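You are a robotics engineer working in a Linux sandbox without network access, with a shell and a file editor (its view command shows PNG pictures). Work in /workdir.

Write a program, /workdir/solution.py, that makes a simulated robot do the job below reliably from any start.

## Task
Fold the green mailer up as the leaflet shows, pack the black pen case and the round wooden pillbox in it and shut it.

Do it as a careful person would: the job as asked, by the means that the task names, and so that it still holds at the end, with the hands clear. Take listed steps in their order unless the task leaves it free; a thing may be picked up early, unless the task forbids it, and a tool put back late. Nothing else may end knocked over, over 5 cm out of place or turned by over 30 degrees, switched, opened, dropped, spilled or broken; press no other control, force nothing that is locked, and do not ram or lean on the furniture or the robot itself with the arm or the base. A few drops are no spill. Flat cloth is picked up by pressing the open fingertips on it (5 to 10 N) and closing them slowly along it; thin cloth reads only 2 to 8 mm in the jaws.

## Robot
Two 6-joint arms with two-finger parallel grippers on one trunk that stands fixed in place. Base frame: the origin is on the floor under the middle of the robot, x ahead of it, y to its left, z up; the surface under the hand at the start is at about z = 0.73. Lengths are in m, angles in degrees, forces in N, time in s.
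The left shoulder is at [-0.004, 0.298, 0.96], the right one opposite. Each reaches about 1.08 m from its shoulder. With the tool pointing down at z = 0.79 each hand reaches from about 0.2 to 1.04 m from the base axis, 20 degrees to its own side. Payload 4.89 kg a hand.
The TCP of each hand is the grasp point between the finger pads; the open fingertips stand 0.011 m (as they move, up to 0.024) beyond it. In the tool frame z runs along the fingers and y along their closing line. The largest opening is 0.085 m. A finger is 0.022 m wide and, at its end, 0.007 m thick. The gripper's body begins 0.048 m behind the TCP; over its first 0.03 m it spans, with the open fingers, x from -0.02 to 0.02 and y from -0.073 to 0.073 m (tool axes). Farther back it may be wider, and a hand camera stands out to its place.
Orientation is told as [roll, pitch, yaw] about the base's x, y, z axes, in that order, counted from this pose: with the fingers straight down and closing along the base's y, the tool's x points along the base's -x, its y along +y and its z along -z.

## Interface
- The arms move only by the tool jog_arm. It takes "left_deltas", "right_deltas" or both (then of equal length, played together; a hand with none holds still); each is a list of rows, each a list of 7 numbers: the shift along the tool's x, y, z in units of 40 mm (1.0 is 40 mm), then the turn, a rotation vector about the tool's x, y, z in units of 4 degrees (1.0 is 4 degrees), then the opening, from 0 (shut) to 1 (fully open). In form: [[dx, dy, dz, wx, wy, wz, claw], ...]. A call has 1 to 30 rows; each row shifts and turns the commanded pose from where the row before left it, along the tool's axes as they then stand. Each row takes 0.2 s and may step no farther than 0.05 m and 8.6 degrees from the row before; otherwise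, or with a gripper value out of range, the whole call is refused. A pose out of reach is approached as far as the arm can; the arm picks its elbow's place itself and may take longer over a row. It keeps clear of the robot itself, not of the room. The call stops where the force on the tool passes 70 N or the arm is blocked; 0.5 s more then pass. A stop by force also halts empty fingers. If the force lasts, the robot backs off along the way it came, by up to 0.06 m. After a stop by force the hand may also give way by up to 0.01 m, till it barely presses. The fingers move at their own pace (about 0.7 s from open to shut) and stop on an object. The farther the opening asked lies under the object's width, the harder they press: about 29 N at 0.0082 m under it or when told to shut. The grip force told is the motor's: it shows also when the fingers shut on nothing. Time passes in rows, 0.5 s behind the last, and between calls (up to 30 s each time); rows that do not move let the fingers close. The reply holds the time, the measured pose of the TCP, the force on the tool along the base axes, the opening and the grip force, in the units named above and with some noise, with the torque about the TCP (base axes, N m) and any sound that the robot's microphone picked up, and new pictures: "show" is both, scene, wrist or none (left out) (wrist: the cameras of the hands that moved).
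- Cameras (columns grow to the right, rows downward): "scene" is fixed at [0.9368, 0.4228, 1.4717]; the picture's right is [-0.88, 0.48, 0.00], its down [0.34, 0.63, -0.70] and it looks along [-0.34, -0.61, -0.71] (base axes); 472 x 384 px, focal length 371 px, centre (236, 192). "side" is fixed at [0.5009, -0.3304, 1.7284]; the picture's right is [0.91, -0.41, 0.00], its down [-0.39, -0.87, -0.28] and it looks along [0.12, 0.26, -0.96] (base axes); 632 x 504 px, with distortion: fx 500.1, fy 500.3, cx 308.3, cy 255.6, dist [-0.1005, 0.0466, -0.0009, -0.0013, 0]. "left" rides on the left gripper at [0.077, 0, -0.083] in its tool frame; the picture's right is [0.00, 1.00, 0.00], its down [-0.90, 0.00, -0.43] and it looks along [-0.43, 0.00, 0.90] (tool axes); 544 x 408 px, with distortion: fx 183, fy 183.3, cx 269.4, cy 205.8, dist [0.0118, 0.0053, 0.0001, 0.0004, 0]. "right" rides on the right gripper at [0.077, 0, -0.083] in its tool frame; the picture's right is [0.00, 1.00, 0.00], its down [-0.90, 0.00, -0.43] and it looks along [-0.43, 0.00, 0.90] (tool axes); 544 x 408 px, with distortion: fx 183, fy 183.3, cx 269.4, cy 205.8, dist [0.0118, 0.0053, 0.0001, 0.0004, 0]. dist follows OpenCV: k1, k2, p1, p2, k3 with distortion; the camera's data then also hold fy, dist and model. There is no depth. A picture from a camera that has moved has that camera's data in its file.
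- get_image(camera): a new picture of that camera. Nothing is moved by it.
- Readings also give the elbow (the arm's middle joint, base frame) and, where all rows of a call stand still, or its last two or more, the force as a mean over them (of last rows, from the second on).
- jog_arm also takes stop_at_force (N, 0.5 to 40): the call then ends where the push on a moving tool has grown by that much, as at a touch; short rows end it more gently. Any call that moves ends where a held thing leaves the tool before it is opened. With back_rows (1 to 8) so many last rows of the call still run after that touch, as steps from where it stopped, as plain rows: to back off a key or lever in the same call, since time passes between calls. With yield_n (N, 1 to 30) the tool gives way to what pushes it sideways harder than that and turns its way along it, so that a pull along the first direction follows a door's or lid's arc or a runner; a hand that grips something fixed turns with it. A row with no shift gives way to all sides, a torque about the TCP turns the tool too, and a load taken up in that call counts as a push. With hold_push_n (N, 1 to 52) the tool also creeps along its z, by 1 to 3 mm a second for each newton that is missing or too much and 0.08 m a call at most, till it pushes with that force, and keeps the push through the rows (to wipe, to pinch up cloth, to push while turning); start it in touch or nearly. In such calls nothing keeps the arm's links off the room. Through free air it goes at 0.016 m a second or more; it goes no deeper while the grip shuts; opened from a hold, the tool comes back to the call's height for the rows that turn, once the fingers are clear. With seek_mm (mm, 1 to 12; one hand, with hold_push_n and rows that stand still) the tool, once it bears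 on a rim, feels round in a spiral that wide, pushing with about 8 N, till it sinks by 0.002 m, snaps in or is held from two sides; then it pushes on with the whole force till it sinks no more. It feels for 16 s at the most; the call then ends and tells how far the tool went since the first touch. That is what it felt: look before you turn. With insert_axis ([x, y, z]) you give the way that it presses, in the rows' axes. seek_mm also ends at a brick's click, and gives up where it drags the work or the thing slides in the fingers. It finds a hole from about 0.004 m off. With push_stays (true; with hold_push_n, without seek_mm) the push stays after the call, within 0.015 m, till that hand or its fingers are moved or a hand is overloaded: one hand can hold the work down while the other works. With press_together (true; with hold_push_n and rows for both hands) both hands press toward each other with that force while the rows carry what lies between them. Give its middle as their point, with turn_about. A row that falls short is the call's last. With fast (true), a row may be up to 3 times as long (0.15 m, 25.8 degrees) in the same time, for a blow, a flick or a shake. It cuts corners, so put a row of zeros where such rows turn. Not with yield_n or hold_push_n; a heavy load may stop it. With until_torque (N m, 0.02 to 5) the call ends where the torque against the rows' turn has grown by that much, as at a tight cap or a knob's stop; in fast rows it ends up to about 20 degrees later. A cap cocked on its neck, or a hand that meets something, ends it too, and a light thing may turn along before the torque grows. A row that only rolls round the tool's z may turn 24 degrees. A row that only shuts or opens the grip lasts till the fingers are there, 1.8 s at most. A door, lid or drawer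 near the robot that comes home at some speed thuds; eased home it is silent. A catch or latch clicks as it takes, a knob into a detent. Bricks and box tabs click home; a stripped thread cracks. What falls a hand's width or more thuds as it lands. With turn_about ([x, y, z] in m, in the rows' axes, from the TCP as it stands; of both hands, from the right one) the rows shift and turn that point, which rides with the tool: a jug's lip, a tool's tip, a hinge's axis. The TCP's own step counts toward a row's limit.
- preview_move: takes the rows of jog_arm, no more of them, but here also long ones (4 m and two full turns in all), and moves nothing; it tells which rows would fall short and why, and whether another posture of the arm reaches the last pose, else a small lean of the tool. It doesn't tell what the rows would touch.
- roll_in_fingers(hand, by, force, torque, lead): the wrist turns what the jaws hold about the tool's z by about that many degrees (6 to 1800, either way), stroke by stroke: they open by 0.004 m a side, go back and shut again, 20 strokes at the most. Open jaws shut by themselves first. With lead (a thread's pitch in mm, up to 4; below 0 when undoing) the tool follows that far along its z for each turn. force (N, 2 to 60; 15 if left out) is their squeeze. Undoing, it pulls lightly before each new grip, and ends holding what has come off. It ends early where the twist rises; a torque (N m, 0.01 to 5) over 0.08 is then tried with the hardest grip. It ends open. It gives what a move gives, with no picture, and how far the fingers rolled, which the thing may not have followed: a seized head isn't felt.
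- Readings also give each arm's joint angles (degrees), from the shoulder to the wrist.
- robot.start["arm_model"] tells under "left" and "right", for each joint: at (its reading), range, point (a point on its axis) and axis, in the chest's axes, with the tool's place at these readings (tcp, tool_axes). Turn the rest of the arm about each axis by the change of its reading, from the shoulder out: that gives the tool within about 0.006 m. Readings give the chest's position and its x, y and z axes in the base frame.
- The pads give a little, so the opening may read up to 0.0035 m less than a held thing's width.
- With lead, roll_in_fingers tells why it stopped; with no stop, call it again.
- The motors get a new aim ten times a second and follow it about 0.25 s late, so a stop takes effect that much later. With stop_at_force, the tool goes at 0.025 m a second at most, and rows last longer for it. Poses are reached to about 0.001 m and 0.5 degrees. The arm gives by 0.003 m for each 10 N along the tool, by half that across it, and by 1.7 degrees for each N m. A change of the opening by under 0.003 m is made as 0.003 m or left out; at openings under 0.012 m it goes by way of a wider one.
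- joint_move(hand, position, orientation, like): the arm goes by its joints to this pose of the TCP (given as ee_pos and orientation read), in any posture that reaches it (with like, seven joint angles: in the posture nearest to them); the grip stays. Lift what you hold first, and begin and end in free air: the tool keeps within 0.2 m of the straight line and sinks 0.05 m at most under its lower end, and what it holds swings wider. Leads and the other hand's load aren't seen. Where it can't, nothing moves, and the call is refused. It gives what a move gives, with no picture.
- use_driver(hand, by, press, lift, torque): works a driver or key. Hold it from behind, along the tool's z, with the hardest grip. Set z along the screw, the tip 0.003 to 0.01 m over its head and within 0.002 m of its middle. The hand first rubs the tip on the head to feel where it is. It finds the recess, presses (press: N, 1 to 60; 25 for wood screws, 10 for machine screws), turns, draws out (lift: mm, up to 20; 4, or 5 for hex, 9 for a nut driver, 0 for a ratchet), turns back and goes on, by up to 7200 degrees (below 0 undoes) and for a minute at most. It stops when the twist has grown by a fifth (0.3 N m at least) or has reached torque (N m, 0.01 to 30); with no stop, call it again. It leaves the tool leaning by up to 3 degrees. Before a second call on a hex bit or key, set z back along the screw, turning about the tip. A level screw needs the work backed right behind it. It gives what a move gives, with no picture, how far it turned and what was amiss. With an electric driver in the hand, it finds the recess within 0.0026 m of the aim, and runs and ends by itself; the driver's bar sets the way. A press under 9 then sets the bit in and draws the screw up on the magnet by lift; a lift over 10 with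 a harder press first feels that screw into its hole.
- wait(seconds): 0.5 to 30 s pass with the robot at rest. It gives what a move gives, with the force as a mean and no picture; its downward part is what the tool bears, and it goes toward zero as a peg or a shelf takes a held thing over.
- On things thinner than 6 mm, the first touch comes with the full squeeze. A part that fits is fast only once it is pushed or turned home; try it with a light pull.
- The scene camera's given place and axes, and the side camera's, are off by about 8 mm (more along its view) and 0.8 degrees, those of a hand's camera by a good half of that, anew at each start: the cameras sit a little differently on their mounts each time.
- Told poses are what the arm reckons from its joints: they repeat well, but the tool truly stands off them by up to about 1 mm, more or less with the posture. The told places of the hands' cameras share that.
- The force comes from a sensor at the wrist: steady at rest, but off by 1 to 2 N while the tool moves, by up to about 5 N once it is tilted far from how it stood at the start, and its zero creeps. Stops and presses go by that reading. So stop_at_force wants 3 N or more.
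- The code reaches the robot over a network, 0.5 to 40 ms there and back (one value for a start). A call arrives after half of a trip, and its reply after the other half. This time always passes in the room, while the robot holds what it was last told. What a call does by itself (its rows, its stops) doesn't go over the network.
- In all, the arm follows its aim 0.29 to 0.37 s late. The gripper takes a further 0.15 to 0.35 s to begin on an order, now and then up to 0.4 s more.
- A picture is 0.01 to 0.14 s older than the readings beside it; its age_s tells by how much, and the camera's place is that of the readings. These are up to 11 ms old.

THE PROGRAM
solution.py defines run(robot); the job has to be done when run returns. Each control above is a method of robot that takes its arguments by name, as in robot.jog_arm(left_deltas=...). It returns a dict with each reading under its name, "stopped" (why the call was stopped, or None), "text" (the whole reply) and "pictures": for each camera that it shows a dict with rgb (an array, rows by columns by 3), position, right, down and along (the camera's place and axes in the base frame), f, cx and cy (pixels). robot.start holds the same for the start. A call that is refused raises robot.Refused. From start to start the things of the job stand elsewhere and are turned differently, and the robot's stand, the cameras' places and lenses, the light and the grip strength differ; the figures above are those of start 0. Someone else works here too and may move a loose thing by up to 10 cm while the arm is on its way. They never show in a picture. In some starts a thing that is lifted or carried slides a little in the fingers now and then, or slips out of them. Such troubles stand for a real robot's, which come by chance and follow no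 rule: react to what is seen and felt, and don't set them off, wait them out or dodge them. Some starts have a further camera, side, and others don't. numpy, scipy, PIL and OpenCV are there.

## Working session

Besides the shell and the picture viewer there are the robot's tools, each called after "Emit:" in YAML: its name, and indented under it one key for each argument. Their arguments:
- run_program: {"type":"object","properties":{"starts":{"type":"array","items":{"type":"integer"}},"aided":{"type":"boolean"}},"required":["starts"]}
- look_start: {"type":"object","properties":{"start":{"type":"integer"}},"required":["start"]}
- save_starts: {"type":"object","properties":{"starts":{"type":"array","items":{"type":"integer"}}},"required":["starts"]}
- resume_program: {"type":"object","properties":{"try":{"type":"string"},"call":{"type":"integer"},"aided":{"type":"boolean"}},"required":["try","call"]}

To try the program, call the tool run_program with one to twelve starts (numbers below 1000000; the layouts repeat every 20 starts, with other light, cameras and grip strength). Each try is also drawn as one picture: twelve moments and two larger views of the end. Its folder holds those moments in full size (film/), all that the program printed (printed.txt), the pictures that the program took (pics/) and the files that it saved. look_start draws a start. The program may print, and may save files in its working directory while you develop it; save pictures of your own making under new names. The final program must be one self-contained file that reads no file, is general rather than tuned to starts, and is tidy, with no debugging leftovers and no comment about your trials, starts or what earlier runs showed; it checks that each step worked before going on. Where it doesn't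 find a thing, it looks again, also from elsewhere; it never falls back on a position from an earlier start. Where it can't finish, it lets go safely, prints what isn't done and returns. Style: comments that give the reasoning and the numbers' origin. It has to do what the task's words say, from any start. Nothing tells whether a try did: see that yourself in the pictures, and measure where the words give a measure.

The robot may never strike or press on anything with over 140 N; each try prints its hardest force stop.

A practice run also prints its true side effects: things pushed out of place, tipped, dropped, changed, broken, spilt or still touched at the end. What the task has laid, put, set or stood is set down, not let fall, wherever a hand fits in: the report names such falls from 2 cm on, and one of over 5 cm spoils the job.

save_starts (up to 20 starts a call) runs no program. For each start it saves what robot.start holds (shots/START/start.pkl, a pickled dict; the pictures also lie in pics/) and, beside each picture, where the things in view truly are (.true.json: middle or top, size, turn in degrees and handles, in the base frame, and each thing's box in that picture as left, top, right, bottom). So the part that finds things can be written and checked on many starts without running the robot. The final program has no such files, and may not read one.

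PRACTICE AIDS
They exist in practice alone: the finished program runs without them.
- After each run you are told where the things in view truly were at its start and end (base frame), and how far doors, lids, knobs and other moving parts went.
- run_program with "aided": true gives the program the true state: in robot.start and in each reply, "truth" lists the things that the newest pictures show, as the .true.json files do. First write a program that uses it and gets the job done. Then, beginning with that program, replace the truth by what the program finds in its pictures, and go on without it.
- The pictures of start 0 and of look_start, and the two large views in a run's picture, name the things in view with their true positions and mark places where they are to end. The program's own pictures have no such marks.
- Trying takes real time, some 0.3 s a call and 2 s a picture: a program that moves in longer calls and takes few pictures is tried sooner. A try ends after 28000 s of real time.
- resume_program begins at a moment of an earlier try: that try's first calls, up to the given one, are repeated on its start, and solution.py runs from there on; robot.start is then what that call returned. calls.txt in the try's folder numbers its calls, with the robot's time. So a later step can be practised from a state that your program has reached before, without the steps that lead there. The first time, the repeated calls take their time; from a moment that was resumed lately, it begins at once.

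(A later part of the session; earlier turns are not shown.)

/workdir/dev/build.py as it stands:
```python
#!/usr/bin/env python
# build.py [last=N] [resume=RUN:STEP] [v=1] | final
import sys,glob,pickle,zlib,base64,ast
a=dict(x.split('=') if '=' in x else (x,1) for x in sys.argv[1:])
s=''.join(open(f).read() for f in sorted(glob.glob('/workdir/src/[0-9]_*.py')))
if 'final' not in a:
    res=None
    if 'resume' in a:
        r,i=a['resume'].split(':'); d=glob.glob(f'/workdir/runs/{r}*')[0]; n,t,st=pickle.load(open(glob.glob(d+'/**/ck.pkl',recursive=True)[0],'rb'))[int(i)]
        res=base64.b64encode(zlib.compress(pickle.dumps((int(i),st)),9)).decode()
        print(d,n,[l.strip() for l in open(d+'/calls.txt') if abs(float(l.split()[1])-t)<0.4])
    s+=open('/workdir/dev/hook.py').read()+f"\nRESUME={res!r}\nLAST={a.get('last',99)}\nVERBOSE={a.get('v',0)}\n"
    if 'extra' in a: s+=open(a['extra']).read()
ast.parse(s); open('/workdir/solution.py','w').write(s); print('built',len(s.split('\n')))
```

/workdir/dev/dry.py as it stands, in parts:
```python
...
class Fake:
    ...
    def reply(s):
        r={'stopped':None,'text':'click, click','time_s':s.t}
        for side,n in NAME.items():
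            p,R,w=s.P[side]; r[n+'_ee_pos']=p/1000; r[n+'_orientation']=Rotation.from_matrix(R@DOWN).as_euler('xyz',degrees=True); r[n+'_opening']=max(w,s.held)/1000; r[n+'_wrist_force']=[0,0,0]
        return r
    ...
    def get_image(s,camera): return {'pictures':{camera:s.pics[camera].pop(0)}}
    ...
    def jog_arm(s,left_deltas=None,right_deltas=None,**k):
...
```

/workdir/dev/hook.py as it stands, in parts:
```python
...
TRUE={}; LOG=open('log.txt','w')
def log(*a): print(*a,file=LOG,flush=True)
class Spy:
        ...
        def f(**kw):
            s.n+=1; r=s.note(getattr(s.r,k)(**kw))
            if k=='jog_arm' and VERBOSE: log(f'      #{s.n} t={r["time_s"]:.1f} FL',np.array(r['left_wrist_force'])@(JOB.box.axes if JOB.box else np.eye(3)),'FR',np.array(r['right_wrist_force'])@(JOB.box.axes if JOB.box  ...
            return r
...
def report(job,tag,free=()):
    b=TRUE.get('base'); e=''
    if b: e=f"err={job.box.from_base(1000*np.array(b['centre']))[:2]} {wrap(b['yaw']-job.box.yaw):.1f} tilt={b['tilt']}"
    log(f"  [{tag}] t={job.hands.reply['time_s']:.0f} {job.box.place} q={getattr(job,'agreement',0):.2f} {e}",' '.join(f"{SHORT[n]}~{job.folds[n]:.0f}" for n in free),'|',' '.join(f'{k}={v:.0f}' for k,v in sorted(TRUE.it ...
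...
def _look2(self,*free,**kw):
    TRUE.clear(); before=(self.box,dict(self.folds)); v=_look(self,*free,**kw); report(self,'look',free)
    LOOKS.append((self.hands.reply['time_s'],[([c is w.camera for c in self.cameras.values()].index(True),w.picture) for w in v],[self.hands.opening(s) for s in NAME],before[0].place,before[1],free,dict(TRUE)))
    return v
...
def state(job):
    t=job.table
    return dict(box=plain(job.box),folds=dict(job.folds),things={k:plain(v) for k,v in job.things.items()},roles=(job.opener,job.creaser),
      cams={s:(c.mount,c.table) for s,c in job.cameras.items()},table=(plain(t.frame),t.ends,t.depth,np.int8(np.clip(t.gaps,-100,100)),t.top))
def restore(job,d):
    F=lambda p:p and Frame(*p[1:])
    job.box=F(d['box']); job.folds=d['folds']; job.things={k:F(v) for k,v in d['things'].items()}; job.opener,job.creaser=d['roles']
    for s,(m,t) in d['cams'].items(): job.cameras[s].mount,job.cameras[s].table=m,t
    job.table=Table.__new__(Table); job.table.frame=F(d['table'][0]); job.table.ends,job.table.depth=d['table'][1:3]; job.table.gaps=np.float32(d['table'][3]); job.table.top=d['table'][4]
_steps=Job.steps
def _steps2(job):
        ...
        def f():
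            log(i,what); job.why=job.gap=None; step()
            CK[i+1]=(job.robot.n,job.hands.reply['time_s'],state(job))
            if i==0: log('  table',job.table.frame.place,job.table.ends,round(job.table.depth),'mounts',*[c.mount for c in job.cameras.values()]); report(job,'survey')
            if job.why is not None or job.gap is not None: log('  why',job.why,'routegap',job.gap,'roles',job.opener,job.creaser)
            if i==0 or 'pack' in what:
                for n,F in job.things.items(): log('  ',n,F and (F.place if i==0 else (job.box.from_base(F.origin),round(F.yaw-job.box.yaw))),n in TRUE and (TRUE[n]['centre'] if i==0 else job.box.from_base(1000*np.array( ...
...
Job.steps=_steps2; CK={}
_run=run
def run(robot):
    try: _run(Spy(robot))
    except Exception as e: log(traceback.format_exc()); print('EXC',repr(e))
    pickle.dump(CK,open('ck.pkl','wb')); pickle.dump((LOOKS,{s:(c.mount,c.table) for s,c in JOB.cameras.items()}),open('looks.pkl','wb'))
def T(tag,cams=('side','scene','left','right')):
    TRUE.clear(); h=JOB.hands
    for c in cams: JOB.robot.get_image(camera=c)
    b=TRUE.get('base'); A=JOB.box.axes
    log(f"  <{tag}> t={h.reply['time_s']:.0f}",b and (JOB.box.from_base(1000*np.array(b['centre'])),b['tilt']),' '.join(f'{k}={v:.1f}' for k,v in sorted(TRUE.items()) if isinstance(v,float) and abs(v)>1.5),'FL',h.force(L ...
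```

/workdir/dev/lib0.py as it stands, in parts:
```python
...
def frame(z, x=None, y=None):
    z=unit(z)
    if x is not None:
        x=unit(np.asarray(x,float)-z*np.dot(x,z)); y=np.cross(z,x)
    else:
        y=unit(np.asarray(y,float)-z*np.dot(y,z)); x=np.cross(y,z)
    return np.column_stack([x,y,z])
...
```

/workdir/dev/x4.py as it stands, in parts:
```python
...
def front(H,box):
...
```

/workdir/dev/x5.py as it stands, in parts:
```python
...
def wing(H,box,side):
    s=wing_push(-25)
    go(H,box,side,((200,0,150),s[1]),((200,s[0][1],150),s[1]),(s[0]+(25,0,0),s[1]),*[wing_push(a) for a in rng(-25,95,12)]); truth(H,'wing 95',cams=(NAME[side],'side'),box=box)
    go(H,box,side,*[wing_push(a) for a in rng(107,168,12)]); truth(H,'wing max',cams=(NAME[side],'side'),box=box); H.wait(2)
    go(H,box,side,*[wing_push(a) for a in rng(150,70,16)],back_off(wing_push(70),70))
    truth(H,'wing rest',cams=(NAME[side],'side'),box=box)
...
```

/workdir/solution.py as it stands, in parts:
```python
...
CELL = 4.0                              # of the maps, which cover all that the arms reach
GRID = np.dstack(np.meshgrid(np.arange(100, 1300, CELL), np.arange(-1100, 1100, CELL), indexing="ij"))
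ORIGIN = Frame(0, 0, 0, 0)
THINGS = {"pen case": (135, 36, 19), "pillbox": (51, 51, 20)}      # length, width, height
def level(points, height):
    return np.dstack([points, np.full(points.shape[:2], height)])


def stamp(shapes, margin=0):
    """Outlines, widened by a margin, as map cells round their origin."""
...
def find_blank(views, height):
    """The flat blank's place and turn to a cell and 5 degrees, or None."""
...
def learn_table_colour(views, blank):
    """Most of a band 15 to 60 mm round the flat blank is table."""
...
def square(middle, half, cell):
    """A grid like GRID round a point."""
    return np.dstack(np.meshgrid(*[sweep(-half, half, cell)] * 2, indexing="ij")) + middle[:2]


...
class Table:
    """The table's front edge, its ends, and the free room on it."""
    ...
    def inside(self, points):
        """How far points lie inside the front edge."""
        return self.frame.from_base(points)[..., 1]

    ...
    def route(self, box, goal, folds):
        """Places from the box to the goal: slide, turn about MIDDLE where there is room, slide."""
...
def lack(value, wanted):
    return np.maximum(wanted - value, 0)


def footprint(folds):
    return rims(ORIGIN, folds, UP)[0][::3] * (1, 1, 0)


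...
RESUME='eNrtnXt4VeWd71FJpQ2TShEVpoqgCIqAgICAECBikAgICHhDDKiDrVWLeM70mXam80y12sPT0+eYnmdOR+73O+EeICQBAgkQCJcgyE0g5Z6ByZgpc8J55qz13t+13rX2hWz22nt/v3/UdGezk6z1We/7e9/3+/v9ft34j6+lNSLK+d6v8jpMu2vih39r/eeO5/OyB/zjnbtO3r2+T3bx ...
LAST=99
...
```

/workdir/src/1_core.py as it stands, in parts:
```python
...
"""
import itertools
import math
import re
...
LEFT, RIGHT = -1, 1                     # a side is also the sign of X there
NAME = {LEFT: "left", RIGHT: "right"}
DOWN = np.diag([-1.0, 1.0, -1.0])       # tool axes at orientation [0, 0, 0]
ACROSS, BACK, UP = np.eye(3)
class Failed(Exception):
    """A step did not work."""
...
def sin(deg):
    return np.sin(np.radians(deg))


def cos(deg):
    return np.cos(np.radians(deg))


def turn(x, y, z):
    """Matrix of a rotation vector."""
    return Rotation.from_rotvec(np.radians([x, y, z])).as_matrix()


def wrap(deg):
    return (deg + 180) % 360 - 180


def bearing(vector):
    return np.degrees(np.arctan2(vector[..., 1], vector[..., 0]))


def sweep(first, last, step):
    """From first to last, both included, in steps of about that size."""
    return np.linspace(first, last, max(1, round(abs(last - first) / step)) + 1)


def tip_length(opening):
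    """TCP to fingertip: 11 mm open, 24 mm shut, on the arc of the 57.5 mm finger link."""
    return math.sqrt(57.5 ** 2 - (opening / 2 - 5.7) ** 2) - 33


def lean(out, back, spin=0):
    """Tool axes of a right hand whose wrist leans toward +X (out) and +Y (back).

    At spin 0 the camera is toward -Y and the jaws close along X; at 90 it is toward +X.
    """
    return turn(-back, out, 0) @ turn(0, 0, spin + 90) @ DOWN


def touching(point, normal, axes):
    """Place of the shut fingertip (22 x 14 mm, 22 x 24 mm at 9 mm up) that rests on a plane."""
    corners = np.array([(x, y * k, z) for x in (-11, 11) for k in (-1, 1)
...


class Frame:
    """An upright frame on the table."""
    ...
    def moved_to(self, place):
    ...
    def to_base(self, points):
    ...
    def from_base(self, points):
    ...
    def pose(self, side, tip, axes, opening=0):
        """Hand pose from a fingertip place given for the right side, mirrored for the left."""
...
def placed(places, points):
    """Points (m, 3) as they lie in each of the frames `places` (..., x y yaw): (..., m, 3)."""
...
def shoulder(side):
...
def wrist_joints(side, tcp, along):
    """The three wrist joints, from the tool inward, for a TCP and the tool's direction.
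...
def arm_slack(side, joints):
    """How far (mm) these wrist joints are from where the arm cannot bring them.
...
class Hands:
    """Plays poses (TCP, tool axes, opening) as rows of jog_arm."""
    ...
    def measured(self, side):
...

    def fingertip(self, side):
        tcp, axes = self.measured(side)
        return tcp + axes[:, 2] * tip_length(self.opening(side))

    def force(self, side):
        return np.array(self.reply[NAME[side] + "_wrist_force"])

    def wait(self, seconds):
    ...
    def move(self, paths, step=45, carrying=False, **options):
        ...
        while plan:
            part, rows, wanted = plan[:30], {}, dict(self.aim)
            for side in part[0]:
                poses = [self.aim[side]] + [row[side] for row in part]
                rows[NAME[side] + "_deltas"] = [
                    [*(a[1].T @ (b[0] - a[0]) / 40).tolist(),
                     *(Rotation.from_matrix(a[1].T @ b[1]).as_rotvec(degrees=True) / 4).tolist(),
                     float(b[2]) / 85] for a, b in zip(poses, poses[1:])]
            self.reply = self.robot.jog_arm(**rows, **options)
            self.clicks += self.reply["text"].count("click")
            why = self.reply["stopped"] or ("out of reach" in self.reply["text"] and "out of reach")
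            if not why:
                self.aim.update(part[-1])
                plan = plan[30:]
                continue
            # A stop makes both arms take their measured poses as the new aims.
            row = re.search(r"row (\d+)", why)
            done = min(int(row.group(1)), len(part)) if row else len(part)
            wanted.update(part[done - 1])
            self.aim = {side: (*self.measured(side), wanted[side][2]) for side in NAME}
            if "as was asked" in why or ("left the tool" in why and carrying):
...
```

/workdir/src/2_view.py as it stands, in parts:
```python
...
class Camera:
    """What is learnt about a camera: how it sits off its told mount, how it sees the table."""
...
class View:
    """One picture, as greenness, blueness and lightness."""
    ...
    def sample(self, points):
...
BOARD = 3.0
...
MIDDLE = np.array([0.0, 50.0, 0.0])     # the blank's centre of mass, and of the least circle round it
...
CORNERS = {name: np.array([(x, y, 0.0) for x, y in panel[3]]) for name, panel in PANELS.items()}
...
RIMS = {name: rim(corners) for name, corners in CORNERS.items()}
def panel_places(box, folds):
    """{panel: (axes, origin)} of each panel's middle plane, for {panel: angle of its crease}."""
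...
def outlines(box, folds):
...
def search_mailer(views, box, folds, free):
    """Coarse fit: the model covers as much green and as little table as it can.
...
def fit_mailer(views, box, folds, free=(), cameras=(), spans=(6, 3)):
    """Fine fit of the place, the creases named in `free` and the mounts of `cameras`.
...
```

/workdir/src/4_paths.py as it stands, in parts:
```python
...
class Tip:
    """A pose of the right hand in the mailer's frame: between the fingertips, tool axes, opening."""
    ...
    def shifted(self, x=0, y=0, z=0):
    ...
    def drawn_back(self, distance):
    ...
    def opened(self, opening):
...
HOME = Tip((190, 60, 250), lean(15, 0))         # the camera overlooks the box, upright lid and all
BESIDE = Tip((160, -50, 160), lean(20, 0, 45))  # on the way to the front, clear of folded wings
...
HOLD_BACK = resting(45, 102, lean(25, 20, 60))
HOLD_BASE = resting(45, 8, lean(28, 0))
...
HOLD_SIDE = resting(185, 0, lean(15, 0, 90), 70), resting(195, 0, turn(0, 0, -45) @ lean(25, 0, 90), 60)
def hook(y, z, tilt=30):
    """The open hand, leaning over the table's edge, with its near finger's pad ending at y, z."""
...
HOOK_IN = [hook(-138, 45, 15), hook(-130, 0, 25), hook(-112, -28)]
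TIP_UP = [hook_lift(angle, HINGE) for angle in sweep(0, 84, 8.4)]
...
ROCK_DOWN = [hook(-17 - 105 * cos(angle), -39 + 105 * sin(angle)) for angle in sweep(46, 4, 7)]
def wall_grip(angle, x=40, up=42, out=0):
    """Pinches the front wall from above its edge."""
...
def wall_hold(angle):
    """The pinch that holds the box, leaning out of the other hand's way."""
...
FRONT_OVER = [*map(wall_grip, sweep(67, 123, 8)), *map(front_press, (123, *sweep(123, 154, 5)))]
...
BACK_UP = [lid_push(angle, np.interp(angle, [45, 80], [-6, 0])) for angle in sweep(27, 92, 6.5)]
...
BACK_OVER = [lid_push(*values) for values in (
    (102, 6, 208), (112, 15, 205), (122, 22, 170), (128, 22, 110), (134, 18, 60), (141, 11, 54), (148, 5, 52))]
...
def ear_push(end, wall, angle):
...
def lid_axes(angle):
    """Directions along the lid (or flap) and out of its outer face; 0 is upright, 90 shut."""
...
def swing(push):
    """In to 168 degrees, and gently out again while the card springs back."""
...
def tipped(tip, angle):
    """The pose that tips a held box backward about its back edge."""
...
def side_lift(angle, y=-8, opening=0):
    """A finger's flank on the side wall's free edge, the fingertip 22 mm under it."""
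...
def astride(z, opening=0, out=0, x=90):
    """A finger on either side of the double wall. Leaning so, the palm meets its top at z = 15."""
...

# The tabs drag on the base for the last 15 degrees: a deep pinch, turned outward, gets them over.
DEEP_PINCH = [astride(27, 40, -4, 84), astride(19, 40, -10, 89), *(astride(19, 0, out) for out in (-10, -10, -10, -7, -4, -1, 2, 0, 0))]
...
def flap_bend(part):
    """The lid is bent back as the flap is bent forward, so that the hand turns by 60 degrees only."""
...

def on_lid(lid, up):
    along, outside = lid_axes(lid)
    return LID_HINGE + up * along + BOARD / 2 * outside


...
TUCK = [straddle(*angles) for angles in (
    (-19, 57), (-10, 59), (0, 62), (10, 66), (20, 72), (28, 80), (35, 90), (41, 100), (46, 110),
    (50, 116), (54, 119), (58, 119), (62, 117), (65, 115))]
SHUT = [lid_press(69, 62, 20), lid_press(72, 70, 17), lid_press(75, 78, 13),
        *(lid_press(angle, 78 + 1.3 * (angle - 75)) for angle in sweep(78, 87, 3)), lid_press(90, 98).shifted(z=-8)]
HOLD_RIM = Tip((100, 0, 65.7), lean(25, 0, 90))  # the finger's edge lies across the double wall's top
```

View /workdir/m0.png

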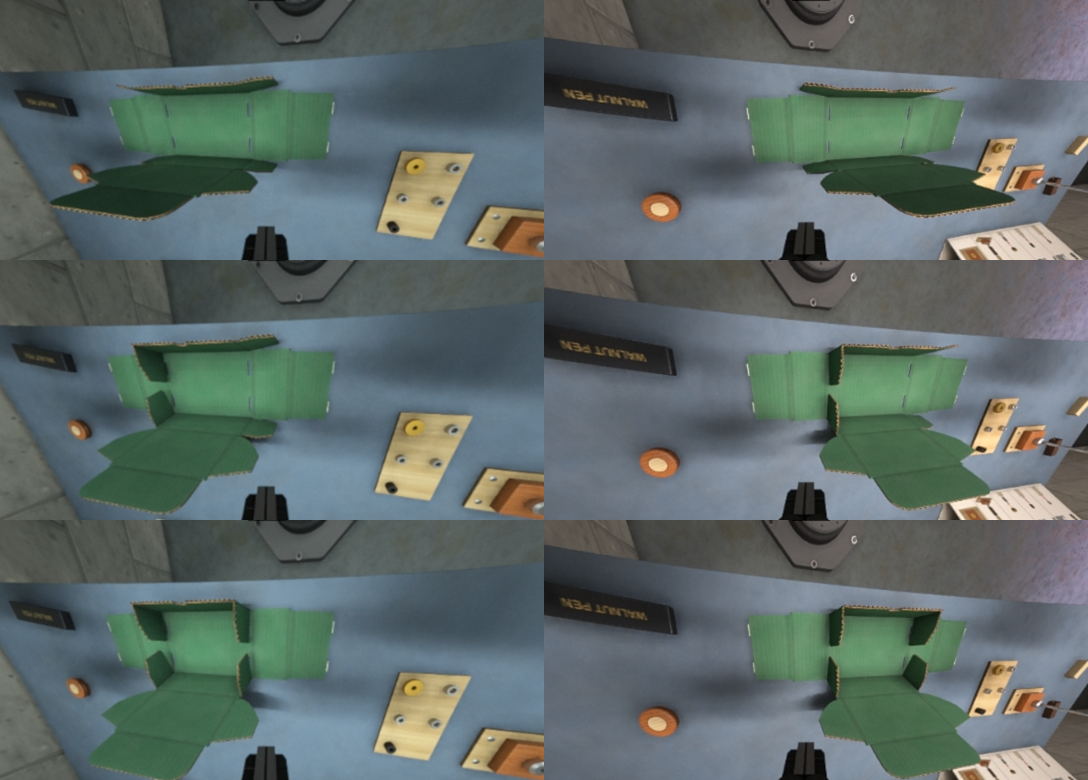

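```bash
cd /workdir; cp -r src /tmp/src_bak1; cat >> src/2_view.py <<'EOF'


def ear_angle(views, box, folds, ear):
    """An ear stands before other card, so it is found where its rim shows the most contrast."""
    points, normals = (part[abs(RIMS[ear][0][:, 0]) > 95] for part in RIMS[ear])

    def contrast(angle):
        axes, origin = panel_places(box, {**folds, ear: angle})[ear]
        across = origin + (points[:, None] + normals[:, None] * sweep(-5, 5, 1)[:, None]) @ axes.T
        return np.nansum([np.minimum(np.ptp(view.sample(across)[..., 2], axis=1), 0.5) for view in views])

    return max(sweep(-30, 130, 2), key=contrast)
EOF
cat > src/5_job.py <<'EOF'


# ---------------------------------------------------------------- the job

TABLE_HEIGHT = 730.0                    # as the task states; a finger checks it
ENDS = {"front wall": (76, 98), "back wall": (55, 110)}     # the side walls will set both upright
OPEN_LID = {"lid": (-35, 0), "flap": (40, 75)}              # as they rest once the flap is creased


class Job:
    def __init__(self, robot):
        self.robot, self.hands = robot, Hands(robot)
        self.cameras = {side: Camera() for side in NAME}
        self.box = self.table = None
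        self.folds, self.things = {}, {}
        self.opener = self.creaser = RIGHT

    # ---- moving

    def go(self, side, *path, **options):
        return self.hands.move({side: [self.box.pose(side, *tip) for tip in path]}, **options)

    def reachable(self, side, pose):
        """The pose, shifted level by as little as gives the arm some slack."""
        shifts = level(square(ORIGIN.origin, 300, 10), 0).reshape(-1, 3)
        tcp, along = pose[0] + shifts, pose[1][:, 2]
        slack = self.table.slack(side, tcp, along) if self.table else arm_slack(side, wrist_joints(side, tcp, along))
        return tcp[np.argmin(np.linalg.norm(shifts, axis=1) + 10 * lack(slack, 25))], *pose[1:]

    def station(self, frame, tip, sides=NAME):
        """Takes the hands to mirrored places from which to look."""
        self.hands.move({side: [self.reachable(side, frame.pose(side, *tip))] for side in sides})

    def home(self, *sides):
        self.station(self.box, HOME, sides or NAME)

    def aloft(self, pose):
        """The pose, raised if need be to clear the upright lid."""
        return pose[0] + lack(pose[0][2] - self.box.origin[2], 270) * UP, *pose[1:]

    def rise(self):
        self.hands.move({side: [self.aloft(self.hands.aim[side])] for side in NAME})

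    def press(self, side, tip, depth=12):
        """The arm gives, so 12 mm too deep holds the card down with about 22 N."""
        self.go(side, tip.shifted(z=60), tip.shifted(z=6))
        self.go(side, tip.shifted(z=-depth), step=6)

    def let_go(self):
        """Frees pinched card, draws each hand back along its fingers and lifts it."""
        for side in sorted(NAME, key=self.hands.pinching):
            opening = self.hands.opening(side) + 22 * self.hands.pinching(side)
            tcp, axes = self.hands.measured(side)
            if tcp[2] < self.box.origin[2] + 245:
                back = tcp - 70 * axes[:, 2], axes, opening
                with contextlib.suppress(Failed):
                    self.hands.move({side: [(tcp, axes, opening)] * 3 + [back, self.aloft(back)]})

    # ---- looking

    def views(self, sides=NAME):
        self.hands.wait(0.5)            # pictures are up to 0.14 s older than their camera's place
        return [View(self.robot.get_image(camera=NAME[side])["pictures"][NAME[side]], self.cameras[side],
                     self.hands.opening(side)) for side in sides]

    def look(self, *creases, sides=NAME):
        """Measures where the mailer is and how far the creases named are folded."""
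        views, free = self.views(sides), [name for name in creases if "ear" not in name]
        box, folds = search_mailer(views, self.box, self.folds, free)
        self.box, self.folds, self.agreement = fit_mailer(views, box, folds, free, spans=(9, 5, 3))
        self.folds.update({name: ear_angle(views, self.box, self.folds, name) for name in creases if "ear" in name})
        return views

    def review(self, *creases):
        """Takes both hands to where they overlook the mailer, and looks."""
        if self.folds.get("front wall", 0) > 45:
            self.home()
        else:                           # the flat blank may lie any way round
            self.station(Frame(*self.box.to_base(MIDDLE), self.table.frame.yaw), HOME.shifted(y=-50))
        return self.look(*creases)

    def check_unmoved(self, side):
        """Someone may have moved the mailer while the other hand was on its way to it."""
        before = self.box
        self.look(sides=[side])
        if np.linalg.norm((self.box.place - before.place) * (1, 1, 2)) > 10:
            raise Failed("the mailer has moved")
        self.box = before               # two cameras had measured it better than one

    def map_table(self, height):
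        """Finds the blank, and learns from it how the hands' cameras sit. Maps the table."""
        for rise in (0, 40, 80):
            middle = self.box.to_base(MIDDLE)
            stand, views = Frame(*middle, bearing(middle) - 90), []
            # Turning the hands about their axes tells a camera's error from the blank's place.
            for x, y, spin in ((230, -50, -45), (170, -50, 10), (160, -20, 90)):
                self.station(stand, Tip((x, y, 260 + rise), lean(0, 0, spin)))
                views += self.views()
            box = find_blank(views, height)
            if box:
                learn_table_colour(views, box)
                self.box, _, self.agreement = fit_mailer(views, box, {}, (), self.cameras.values(), (14, 8, 4, 3))
                if self.agreement > 0.8:
                    self.table = Table(views, self.box)
                    self.things = {name: find_thing(views, name, GRID, height, self.table.top) for name in THINGS}
                    return
        raise Failed("the flat mailer was not found")

    def survey(self):
        views = [View(picture, Camera(), 85 if name in NAME.values() else None)
                 for name, picture in self.robot.start["pictures"].items()]
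        # If the first pictures do not show the blank, the hands begin straight ahead at half reach.
        self.box = find_blank(views, TABLE_HEIGHT) or Frame(600, 0, TABLE_HEIGHT, -90)
        self.map_table(TABLE_HEIGHT)
        self.review()
        tcp, axes, _ = self.plan_stroke(np.array([self.box.place] * 2))[RIGHT][0]
        self.hands.move({RIGHT: [(tcp + 130 * UP, axes, 0), (tcp + 30 * UP, axes, 0)]})
        self.hands.move({RIGHT: [(tcp - 30 * UP, axes, 0)]}, stop_at_force=4)
        higher = self.hands.measured(RIGHT)[0][2] - tcp[2]
        self.rise()
        if abs(higher) > BOARD + 2:     # less may be the finger's landing beside the card
            self.map_table(TABLE_HEIGHT + higher)

    # ---- sliding the flat blank

    def plan_edge_place(self):
        """Where along the edge, and with which hands, the front and back walls are creased."""
        # The front wall overhangs by 33 mm: room for a finger, with the base still well on the table.
        places = self.table.places(sweep(*self.table.ends, 10), 88, 0)
        distance = np.linalg.norm(places[:, :2] - self.box.origin[:2], axis=1)
        reach = self.table.reach
        options = []
        for opener, creaser in ((RIGHT, RIGHT), (LEFT, LEFT), (RIGHT, LEFT), (LEFT, RIGHT)):
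            slack = np.min([reach(places, opener, HOOK_IN + TIP_UP), reach(places, -opener, [HOLD_BACK, HOLD_BASE]),
                            reach(places, creaser, FRONT_OVER + BACK_UP + BACK_OVER),
                            np.max([reach(places, -creaser, [tip]) for tip in HOLD_SIDE], 0)], 0)
            cost = lack(self.table.gap(places, footprint({})), 45) + lack(slack, 40) + 10 * lack(slack, 5)
            cost += 0.1 * distance + 30 * (opener != creaser) + 5 * (opener == LEFT)
            options.append((cost.min(), opener, creaser, tuple(places[cost.argmin()])))
        _, self.opener, self.creaser, place = min(options)
        return self.box.moved_to(place)

    def plan_stroke(self, route):
        """Two fingers that slide the blank along as much of the route as they can: {side: poses}."""
        spots = level(np.dstack(np.meshgrid(sweep(-210, 210, 30), sweep(-90, 270, 30))), BOARD).reshape(-1, 3)
        card = cv2.erode(stamp(outlines(ORIGIN, {}), CELL), np.ones((13, 13)))
        spots = spots[card[tuple(np.int32((spots[:, :2].T + 340) / CELL))] > 0]
        tracks = placed(route, spots) + self.box.origin[2] * UP
        axes, usable = {}, {}
        for side in NAME:
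            # Each hand leans toward its own shoulder: it reaches farther and leaves the other room.
            away = bearing(tracks.mean((0, 1)) - shoulder(side))
            axes[side] = turn(20 * sin(away), -20 * cos(away), 0) @ DOWN
            slack = self.table.slack(side, tracks - 24 * axes[side][:, 2], axes[side][:, 2])
            usable[side] = (slack > 10) & (self.table.inside(tracks) > 20)
        apart = tracks[:, :, None, 1] - tracks[:, None, :, 1]
        rows = np.cumprod(usable[LEFT][:, :, None] & usable[RIGHT][:, None] & (apart > 170), 0).sum(0)
        off_middle = np.linalg.norm(spots - MIDDLE, axis=1)
        score = rows + np.minimum(apart.min(0), 240) / 1000 - np.maximum.outer(off_middle, off_middle) / 3000
        pair = np.unravel_index(score.argmax(), score.shape)
        if rows[pair] < 2:
            raise Failed("the hands cannot reach the blank")
        return {side: [(touching(point, UP, axes[side]) - 24 * axes[side][:, 2], axes[side], 0)
                       for point in tracks[:rows[pair], spot]] for side, spot in zip((LEFT, RIGHT), pair)}

    def bring_to_edge(self):
        """Card cannot be pinched off the table, so the front wall is slid out over the edge."""
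        goal = self.plan_edge_place()

        def raised(strokes, index, *heights):
            return {side: [(path[index][0] + height * UP, *path[index][1:]) for height in heights]
                    for side, path in strokes.items()}

        for _ in range(12):
            x, y, _ = goal.from_base(self.box.origin)
            if abs(x) < 12 and abs(y) < 3.5 and abs(wrap(self.box.yaw - goal.yaw)) < 1.5:
                return
            route, self.gap = self.table.route(self.box, goal, {})
            strokes, planned = self.plan_stroke(route), self.box
            self.hands.move(raised(strokes, 0, 130))
            self.look()
            if np.linalg.norm(self.box.place - planned.place) < 15:
                # 6 mm too deep is about 10 N a finger; the pads grip card better than the table does.
                self.hands.move(raised(strokes, 0, 25, 4, -6))
                self.hands.move({side: [(tcp - 6 * UP, *rest) for tcp, *rest in path] for side, path in strokes.items()})
                self.hands.move(raised(strokes, -1, -6, 6, 60))
                self.box = self.box.moved_to(route[len(strokes[LEFT]) - 1])
            self.review()
        raise Failed("the blank would not slide to the table's edge")

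    # ---- front and back walls

    def start_back_crease(self, side):
        """Nothing gets under the lid, so the base is tipped up against the held back wall instead."""
        self.press(-side, HOLD_BACK)
        self.check_unmoved(side)
        self.go(side, *HOOK_IN, *TIP_UP)
        self.hands.wait(4)
        self.go(side, *TIP_UP[-2:2:-1])
        self.go(-side, HOLD_BACK.shifted(z=6), HOLD_BACK.shifted(z=105))
        # Rocking the base back onto the table lifts the lid.
        self.go(side, *ROCK_DOWN)
        self.go(-side, HOLD_BASE.shifted(z=95))
        self.press(-side, HOLD_BASE)
        self.go(side, *HOOK_IN[1::-1])
        self.home(side)
        self.folds["back wall"] = 38
        self.look("back wall")
        if self.folds["back wall"] < 28:
            raise Failed("the lid has not risen far enough for a finger to get under it")

    def hold_side(self, side):
        tip = max(HOLD_SIDE, key=lambda tip: min(self.table.reach(self.box.place, side, [tip]), 30))
        self.press(side, tip)
        return tip

    def check_pinch(self, side, panel):
        if not self.hands.pinching(side):
            raise Failed(f"the {panel} is not between the fingers")

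    def pinch(self, side, grip, panel="front wall", opening=36):
        """Comes down over a panel's free edge and closes on it."""
        around = grip.opened(opening)
        self.go(side, around.drawn_back(70), around.drawn_back(35))
        if not self.go(side, around, stop_at_force=6):
            raise Failed(f"the fingers have missed the {panel}")
        self.go(side, grip, grip, grip)
        self.check_pinch(side, panel)

    def lift_front(self, side):
        """Lifts the front wall to 60 degrees, where it lies along the fingers, and closes on it."""
        self.go(side, *HOOK_IN, *map(hook_lift, sweep(0, 60, 12)))
        grip = wall_grip(60)
        self.go(side, *(grip.shifted(*(opening / 2 - 1.5) * np.array([0, cos(30), sin(30)])).opened(opening)
                        for opening in (70, 50, 30, 12)), grip, grip)
        self.check_pinch(side, "front wall")

    def release_front(self, side, first, last):
        """Follows the wall as it springs back, opening on the way."""
        angles = sweep(first, last, 8)
        path = [wall_grip(angle).opened(opening) for angle, opening in zip(angles, np.linspace(16, 30, len(angles)))]
        self.go(side, *path, path[-1].drawn_back(60))

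    def begin_ends(self):
        """Gets both walls off the table. Ends with the front one pinched; gives the holding finger."""
        if self.folds.get("front wall", 0) > 45:
            hold = self.hold_side(-self.creaser)
            self.go(self.creaser, BESIDE)
            self.pinch(self.creaser, wall_grip(self.folds["front wall"]))
            return hold
        self.bring_to_edge()
        side = self.opener
        self.start_back_crease(side)
        self.lift_front(side)
        self.go(-side, HOLD_BASE.shifted(10, 0, 25), Tip((110, 0, 60), lean(22, 0, 30)))
        hold = self.hold_side(-side)
        if side != self.creaser:        # that arm is too far off to lean over the box
            self.go(side, *map(wall_grip, sweep(67, 99, 8)))
            self.hands.wait(3)
            self.release_front(side, 91, 60)
            leaving, hold = hold, self.hold_side(side)
            self.go(-side, leaving.shifted(z=6), leaving.shifted(z=110))
            self.pinch(-side, wall_grip(60), opening=46)
        return hold

    def fold_ends(self):
        """A crease keeps 0.6 of its deepest fold once held there, so both walls go to about 145."""
        hold, side = self.begin_ends(), self.creaser
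        self.go(side, *FRONT_OVER)
        self.hands.wait(12)
        self.go(side, *map(front_press, sweep(141, 123, 9)))
        self.release_front(side, 115, 86)
        start = BACK_UP[0]
        self.go(side, Tip((170, 0, 120), lean(20, 0, 50)), Tip((180, 200, start.place[2]), start.axes),
                start.shifted(105), *BACK_UP)
        self.go(side, *BACK_OVER, step=25)
        self.hands.wait(12)
        self.go(side, *BACK_OVER[-2::-1], *BACK_UP[:-4:-1], step=25)
        self.go(side, BACK_UP[-3].shifted(z=60), Tip((150, 100, 270), HOME.axes))
        self.go(-side, hold.shifted(z=6), hold.shifted(z=120))

    # ---- holding and moving the box by its front wall

    @contextlib.contextmanager
    def holding(self, side):
        """This hand holds the box while the other one works."""
        grip = wall_hold(self.folds["front wall"])
        self.go(side, BESIDE.opened(36))
        self.pinch(side, grip)
        self.check_unmoved(-side)
        yield grip
        self.home(-side)
        self.go(side, grip, *[grip.opened(30)] * 3, grip.opened(30).drawn_back(70), BESIDE)

    def make_room(self, work, room=0):
        """Slides the box, if need be, to where the arms reach the paths in `work` ({side: path})."""
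        table, here = self.table, self.table.frame.from_base(self.box.origin)
        places = np.vstack([self.box.place, table.places(here[0] + sweep(-330, 330, 15), sweep(100, 250, 15), sweep(-105, 105, 15))])
        slack = np.min([table.reach(places, side, path) for side, path in work.items()], 0)
        gap = table.gap(places, footprint(self.folds))
        support = table.inside(placed(places, CORNERS["base"])).min(-1)
        change = np.linalg.norm(np.column_stack([places[:, :2] - self.box.origin[:2], 2 * wrap(places[:, 2] - self.box.yaw)]), axis=1)
        cost = lack(slack, 40) + 10 * lack(slack, 8) + 2 * lack(gap, room + 10) + 10 * lack(support, 20) + 0.1 * change
        best = np.argmin(cost + 25 * (change > 0))
        self.why = slack[[0, best]], gap[[0, best]], support[[0, best]]
        if best == 0:
            return
        route, self.gap = table.route(self.box, self.box.moved_to(places[best]), self.folds)
        side = max(NAME, key=lambda side: table.reach(route, side, [wall_hold(self.folds["front wall"])]).min())
        with self.holding(side) as grip:
            self.station(self.box.moved_to(route[-1]), HOME.shifted(60, 0, 30), [-side])
            self.hands.move({side: [self.box.moved_to(place).pose(side, *grip) for place in route]})
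            self.box = self.box.moved_to(route[-1])
        self.review(*ENDS)

    # ---- ears, side walls, wings and flap

    def fold_ears(self, side):
        def paths():
            return [swing(lambda angle: ear_push(end, self.folds[wall], angle)) for end, wall in ((1, "back wall"), (-1, "front wall"))]

        self.make_room({side: [tip for inward, _ in paths() for tip in inward], -side: [wall_hold(88)]})
        (back, back_out), (front, front_out) = paths()
        near = back[0].shifted(25)
        with self.holding(-side):
            self.go(side, Tip((220, 10, 110), near.axes), near.drawn_back(50), near, *back)
            self.hands.wait(2)
            self.go(side, *back_out, Tip((150, -50, 110), front[0].axes), front[0].shifted(z=70), *front)
            self.hands.wait(2)
            self.go(side, *front_out)

    def right_back_wall(self, side):
        """Folding its ears presses the back wall outward, and a crease stays where it is pushed."""
        path = [*map(lid_push, sweep(52, 102, 7))]
        _, y, z = path[0].place
        self.go(side, Tip((190, y, 190), path[0].axes), Tip((110, y, z), path[0].axes), *path, *path[-2:-5:-1])
        self.go(side, path[-4].shifted(z=50), Tip((150, 100, 270), HOME.axes))
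        self.home(side)

    def lift_side(self, side, grip):
        """Tipping the box lifts the flat side wall far enough for a finger to get under its edge."""
        under = UNDER_SIDE
        self.go(-side, *(tipped(grip, angle) for angle in (8, 15, 22)))
        self.go(side, Tip((200, -40, 130), under.axes), under.shifted(32, 0, 70), under.shifted(32, 0, -3),
                under.shifted(z=-3), side_lift(20, -32), side_lift(25, -32))
        self.go(-side, tipped(grip, 15), tipped(grip, 8), grip, grip.shifted(z=-3))
        self.go(side, *(side_lift(angle, np.interp(angle, [25, 70], [-32, -8])) for angle in sweep(33, 97, 8)))
        self.hands.wait(3)
        self.go(side, *map(side_lift, sweep(88, 40, 12)), side_lift(35).shifted(z=90))

    def roll_side(self, side):
        """The wall rests at about 55 degrees. The open hand rights it and rolls the inner wall in."""
        raising = [side_lift(angle, opening=62) for angle in sweep(40, 88, 12)]
        self.go(side, raising[0].shifted(15, 0, 80), raising[0].shifted(15), *raising)
        self.go(side, *ROLL, step=12)
        for _ in range(4):
            self.go(side, *DEEP_PINCH)
            if 7.5 < self.hands.opening(side) < 11.5:   # outer wall, ear and inner wall are 9 mm thick
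                return
        raise Failed("the inner wall has not rolled in")

    def lock_side(self, side):
        """The pinch brings the tabs over their slots but binds the wall; eased, it lets the palm
        drive them in. The two take turns while the push grows by 2.4 N a mm, to 60 N at most."""
        self.hands.clicks = 0
        self.go(side, *[astride(19, 14)] * 2, astride(6, 14), step=4)
        for z in (6, 0, -6, -9, -11, -13, -13, -14, -14):
            locked = self.hands.clicks >= 2             # one more turn then seats them
            self.go(side, *[astride(z)] * 4, *[astride(z, 14)] * 3, step=4)
            if locked:
                break
        self.go(side, astride(15, 14), *[astride(15, 30)] * 2, astride(90, 30), Tip((170, -8, 130), HOME.axes))

    def fold_side(self, side):
        outer, top, inner = (f"{NAME[side]} {name}" for name in ("outer wall", "wall top", "inner wall"))
        if self.folds.get(inner, 0) > 30:
            raise Failed("the side wall has sprung open half rolled")
        self.make_room({side: [UNDER_SIDE.shifted(32), *ROLL, *DEEP_PINCH], -side: [tipped(wall_hold(88), angle) for angle in (0, 22)]}, 20)
        with self.holding(-side) as grip:
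            if self.folds["back wall"] < 83:
                self.right_back_wall(side)
            if self.folds.get(outer, 0) < 45:
                self.lift_side(side, grip)
            self.go(-side, grip.shifted(z=-3))
            self.roll_side(side)
            self.lock_side(side)
        self.folds.update({top: 90, inner: 90})

    def fold_wing(self, side):
        inward, outward = swing(wing_push)
        self.make_room({side: inward, -side: [wall_hold(88)]})
        with self.holding(-side) as grip:
            self.go(-side, grip.shifted(z=-3))
            self.go(side, Tip((200, inward[0].place[1], 150), inward[0].axes), inward[0].shifted(25), *inward)
            self.hands.wait(2)
            self.go(side, *outward, BESIDE)

    def abler_side(self, path):
        """The right arm, unless only the left reaches the path well."""
        return max((RIGHT, LEFT), key=lambda side: min(self.table.reach(self.box.place, side, path), 40))

    def fold_flap(self):
        bending = [*map(flap_bend, sweep(self.folds.get("flap", 0) / 105, 1, 0.08))]
        side = self.abler_side(bending)
        self.make_room({side: [bending[0].drawn_back(70), *bending], -side: [wall_hold(88)]})
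        with self.holding(-side) as grip:
            self.go(-side, grip.shifted(z=-3))
            self.go(side, Tip((130, 50, 270), lean(10, 0, 90), 70))
            self.pinch(side, bending[0], "flap", 70)
            self.go(side, *bending)
            self.hands.wait(3)
            eased = flap_bend(0.57).opened(40)
            self.go(side, *map(flap_bend, sweep(0.92, 0.57, 0.08)), *[eased] * 3, eased.drawn_back(70))

    # ---- packing

    def plan_grip(self, name, thing):
        """The hand, its axes at the thing and its axes in the box, for a grip across the thing's width."""
        options = []
        yaws = thing.yaw + (np.array([0, 180]) if name == "pen case" else np.arange(0, 360, 15))
        for side, yaw, tilt in itertools.product((RIGHT, LEFT), yaws, (0, 7, 14, -7)):
            # A lean about the closing line adds reach and leaves the pads flat on the thing's sides.
            leaning = turn(0, -tilt, 0) @ DOWN
            axes = turn(0, 0, yaw) @ leaning
            stowed = turn(0, 0, 90 + 90 * side * (name == "pen case")) @ leaning
            tcp = thing.origin + np.outer((30, 150), UP)
            slack = min(self.table.slack(side, tcp, axes[:, 2]).min(),
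                        self.table.slack(side, self.box.to_base((0, 0, 120)), self.box.axes @ stowed[:, 2]))
            # The last joint turns by 175 degrees at most from the arm's own direction.
            first, last = (wrap(bearing(-hand[:, 0]) - bearing(place - shoulder(side)))
                           for hand, place in ((axes, thing.origin), (self.box.axes @ stowed, self.box.origin)))
            cost = 10 * lack(slack, 20) + 10 * lack(150 - abs(first), 0) + abs(tilt) + 0.1 * abs(first - last)
            cost += 20 * (side * self.box.from_base(thing.origin)[0] < 0)
            options.append((cost, len(options), side, axes, stowed))
        return min(options)[2:]

    def guesses(self, name):
        """Where the thing was last seen, then where it shows from one place after another."""
        yield self.things[name]
        for x, y in ((190, 60), (350, 150), (350, -50), (500, 100)):
            self.rise()
            self.station(Frame(*self.box.origin, self.table.frame.yaw), Tip((x, y, 280), lean(0, 0)))
            for view in self.views():
                yield find_thing([view], name, GRID, self.box.origin[2], self.table.top)

    def park(self, side):
        self.hands.move({side: [self.reachable(side, (shoulder(side) + (380, -120 * side, 60), DOWN, 0))]})

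    def over_thing(self, name):
        """Takes a hand over the thing and measures it from there. Gives its frame and the grip."""
        _, width, height = THINGS[name]
        for thing in filter(None, self.guesses(name)):
            for _ in range(3):
                side, axes, _ = self.plan_grip(name, thing)
                self.rise()
                self.park(-side)
                # The camera, which is 77 mm beside the fingers, comes to stand over the thing.
                hover = self.reachable(side, (thing.origin + (height + 130) * UP - 60 * axes[:, 0], axes, width + 30))
                self.hands.move({side: [self.aloft(hover), hover]})
                guess, grid = thing, square(thing.origin, 180, 1.5)
                thing = find_thing(self.views([side]), name, grid, guess.origin[2], self.table.inside(level(grid, 0)) > 0)
                if not thing:
                    break
                plan = self.plan_grip(name, thing)
                if plan[0] == side and np.linalg.norm(thing.origin - guess.origin) < 25:
                    return thing, *plan
        raise Failed(f"the {name} was not found")

    def fetch(self, name):
        """Takes the thing from the table and sets it down in the box."""
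        width = THINGS[name][1]
        thing, side, axes, stowed = self.over_thing(name)
        self.things[name] = thing

        def at(origin, axes, up, opening=0):
            """Holds the thing `up` above the table, with the fingertips 6 mm over its underside."""
            return origin + (up + 6) * UP - tip_length(width) * axes[:, 2], axes, opening

        def boxed(x, y, up, opening=0):
            return at(self.box.to_base((x, y, 0)), self.box.axes @ stowed, up, opening)

        def move(*poses, **options):
            return self.hands.move({side: poses}, **options)

        def carry(*poses, **options):
            free = move(*poses, carrying=True, **options)
            if abs(self.hands.opening(side) - width) > 4:
                raise Failed(f"the {name} is not between the fingers")
            return free

        def release():
            tcp, axes, _ = self.hands.aim[side]
            move(*[(tcp, axes, width + 8)] * 3, (tcp + 30 * UP, axes, width + 8))

        move(at(thing.origin, axes, 25, width + 30))
        if not move(at(thing.origin, axes, 0, width + 30), stop_at_force=6):
            raise Failed(f"the fingers have missed the {name}")
        carry(*[at(thing.origin, axes, 0)] * 4)
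        self.things[name] = None
        # It travels low as far as the box's side, and crosses the wall in front of the wing.
        x, y, _ = self.box.from_base(thing.origin)
        gate = math.copysign(200 if y > -100 else min(abs(x), 200), x)
        clear = self.box.to_base((math.copysign(max(abs(x), abs(gate)), x), y, 0))
        way = [at(thing.origin, axes, 30), at(clear, axes, 30), boxed(gate, min(y, -45), 35),
               boxed(gate, min(y, -45), 88), boxed(0, -45, 88), boxed(0, SET_DOWN[name], 83)]
        carry(*way)
        touched = not carry(boxed(0, SET_DOWN[name], 20), step=25, stop_at_force=4)
        if touched or carry(boxed(0, SET_DOWN[name], -8), step=4, stop_at_force=4):
            # It has shifted in the fingers and caught on a wall: back it goes, to be taken anew.
            carry(*way[::-1])
            carry(at(thing.origin, axes, -8), step=4, stop_at_force=4)
            release()
            self.things[name] = thing
            raise Failed(f"the {name} did not come down on the box's floor")
        release()
        move(boxed(0, -25, 88, width + 8))
        self.go(side, Tip((150, -50, 130), lean(10, 0)))

    def push_back(self, x, y):
        """The hand has no room beside the lid, so a finger pushes the pen case to the back wall."""
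        side = self.abler_side([shove(0, 0, 90)])
        self.park(-side)
        x, start = side * x, max(y - 35, -42)
        self.go(side, Tip((150, -50, 130), lean(10, 0)), shove(x, start, 90), shove(x, start, 30))
        if not self.go(side, shove(x, start, 11), stop_at_force=4):
            raise Failed("there is no room for a finger in front of the pen case")
        self.go(side, shove(x, 2, 11), step=8)
        self.go(side, shove(x, -10, 11), shove(x, -30, 95), Tip((150, -50, 130), lean(10, 0)))

    def in_box(self, name):
        """The thing's X, Y and turn in the box, or None."""
        views, grid = self.review(*OPEN_LID), square(self.box.origin, 150, 1.5)
        within = (abs(self.box.from_base(level(grid, 0))[..., :2]) < (70, 45)).all(-1)
        thing = find_thing(views, name, grid, self.box.origin[2] + BOARD, within)
        return thing and (*self.box.from_base(thing.origin)[:2], wrap(2 * (thing.yaw - self.box.yaw)) / 2)

    def pack(self, name):
        if self.things[name] or not self.in_box(name):
            self.fetch(name)
        for _ in range(3):
            place = self.inbox = self.in_box(name)
            if not place:
                raise Failed(f"the {name} is not in the box")
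            x, y, turned = place
            # The pillbox needs the room up to Y = 10, the wings and the flap 5 mm along their walls.
            if (abs(x) < 50 and y > -24) if name == "pillbox" else (y - 67 * abs(sin(turned)) > 29):
                return
            if name == "pillbox":
                break
            self.push_back(x, y)
        raise Failed(f"the {name} lies where it is in the way")

    # ---- shutting

    def shut(self):
        """The lid has no catch: the flap holds it shut from behind the front wall."""
        side = self.abler_side(TUCK)
        self.make_room({side: TUCK + SHUT, -side: [HOLD_RIM]})
        self.go(-side, BESIDE, HOLD_RIM.shifted(30, 0, 60))
        self.press(-side, HOLD_RIM, 8)
        self.check_unmoved(side)
        start = TUCK[0]
        self.go(side, Tip((130, 60, 265), lean(5, -15, 90), 50), Tip((0, start.place[1] + 20, 255), start.axes, 50),
                start.shifted(*25 * lid_axes(38)[1]), start)
        self.go(side, *TUCK, step=15)
        self.go(side, *SHUT, step=5)
        self.hands.wait(3)
        self.go(side, SHUT[-1].shifted(z=18), SHUT[-1].shifted(z=100))
        self.go(-side, HOLD_RIM.shifted(z=10), BESIDE)
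        self.folds["flap"] = 90

    # ---- the order of work

    def steps(self):
        """(what, how, {crease: the range of angles in which it has to rest afterwards})."""
        def each(what, action, creases, others, sides=(RIGHT, LEFT)):
            return [(what.format(NAME[side]), functools.partial(action, side),
                     {**{f"{NAME[side]} {name}": angles for name, angles in creases.items()}, **others}) for side in sides]

        return [("find the mailer", self.survey, {}),
                ("fold up the front and back walls", self.fold_ends, {**ENDS, "back wall": (72, 98)}),
                *each("fold in the {} ears", self.fold_ears, {"front ear": (78, 104), "back ear": (78, 104)}, ENDS),
                *each("roll in the {} wall", self.fold_side, {"outer wall": (80, 100)}, ENDS, (LEFT, RIGHT)),
                *each("fold the {} wing", self.fold_wing, {"wing": (78, 100)}, {"lid": (-15, 15)}),
                ("fold the flap", self.fold_flap, OPEN_LID),
                *((f"pack the {name}", functools.partial(self.pack, name), {}) for name in THINGS),
                ("shut the lid", self.shut, {"lid": (86, 96)})]

    def attempt(self, action, creases):
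        """Does a step and checks its creases. After trouble the hands let go, look and begin anew."""
        for tries_left in (2, 1, 0):
            try:
                action()
                if creases:
                    self.folds.update({name: np.mean(angles) for name, angles in creases.items()})
                    self.review(*creases)
                for name, (least, most) in creases.items():
                    if not least <= self.folds[name] <= most:
                        raise Failed(f"the {name} rests at {self.folds[name]:.0f} degrees")
                return
            except Failed as trouble:
                self.let_go()
                if not tries_left:
                    raise
                print(f"Trying again: {trouble}.")
                if self.table:
                    self.review(*creases)


def run(robot):
    job = Job(robot)
    steps = job.steps()
    for number, (_, action, creases) in enumerate(steps):
        try:
            job.attempt(action, creases)
        except Failed as trouble:
            print(f"Given up: {trouble}. Not done: " + "; ".join(step[0] for step in steps[number:]) + ".")
            return
    print("The mailer is folded, packed and shut.")
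EOF
python - <<'EOF'
p='/workdir/src/1_core.py'; s=open(p).read()
s=s.replace("import itertools\n","import contextlib\nimport functools\nimport itertools\n")
s=s.replace('''    def fingertip(self, side):
        tcp, axes = self.measured(side)
        return tcp + axes[:, 2] * tip_length(self.opening(side))

    def force(self, side):
        return np.array(self.reply[NAME[side] + "_wrist_force"])
''','''    def pinching(self, side):
        """Told to shut, the fingers have stopped on one to three layers of card."""
        return self.aim[side][2] == 0 and 1 < self.opening(side) < 15
''')
s=s.replace('''            self.reply = self.robot.jog_arm(**rows, **options)
''','''            try:
                self.reply = self.robot.jog_arm(**rows, **options)
            except self.robot.Refused as refusal:
                raise Failed(f"a move was refused ({refusal})") from None
''')
open(p,'w').write(s)
p='/workdir/src/4_paths.py'; s=open(p).read()
s=s.replace('''# The tabs drag on the base''','''UNDER_SIDE = side_lift(16, -32)
ROLL = [*map(roll, sweep(0, 150, 10))]
# The tabs drag on the base''')
s=s.replace('''def on_lid(lid, up):''','''SET_DOWN = {"pen case": 0, "pillbox": -16}      # Y in the box; the case is then pushed back


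def shove(x, y, z):
    """A finger in the box, leaning back so that its camera clears the front wall."""
    return Tip((x, y, z), lean(0, 6))


def on_lid(lid, up):''')
open(p,'w').write(s)
p='/workdir/dev/hook.py'; s=open(p).read()
old=s[s.index("_steps=Job.steps"):s.index("_run=run")]
new='''Hands.force=lambda self,side: np.array(self.reply[NAME[side]+"_wrist_force"])
Hands.fingertip=lambda self,side: self.measured(side)[0]+self.measured(side)[1][:,2]*tip_length(self.opening(side))
_steps=Job.steps
def _steps2(job):
    global JOB,STEP
    JOB=job; first=0
    if RESUME: first,d=pickle.loads(zlib.decompress(base64.b64decode(RESUME))); restore(job,d)
    all_=_steps(job); STEP=iter([(i,s[0]) for i,s in enumerate(all_) if first<=i<=LAST])
    return all_[first:LAST+1]
Job.steps=_steps2; CK={}
_attempt=Job.attempt
def _attempt2(job,action,creases):
    i,what=next(STEP); log(i,what); job.why=job.gap=None
    def act():
        try: action()
        except Failed as e:
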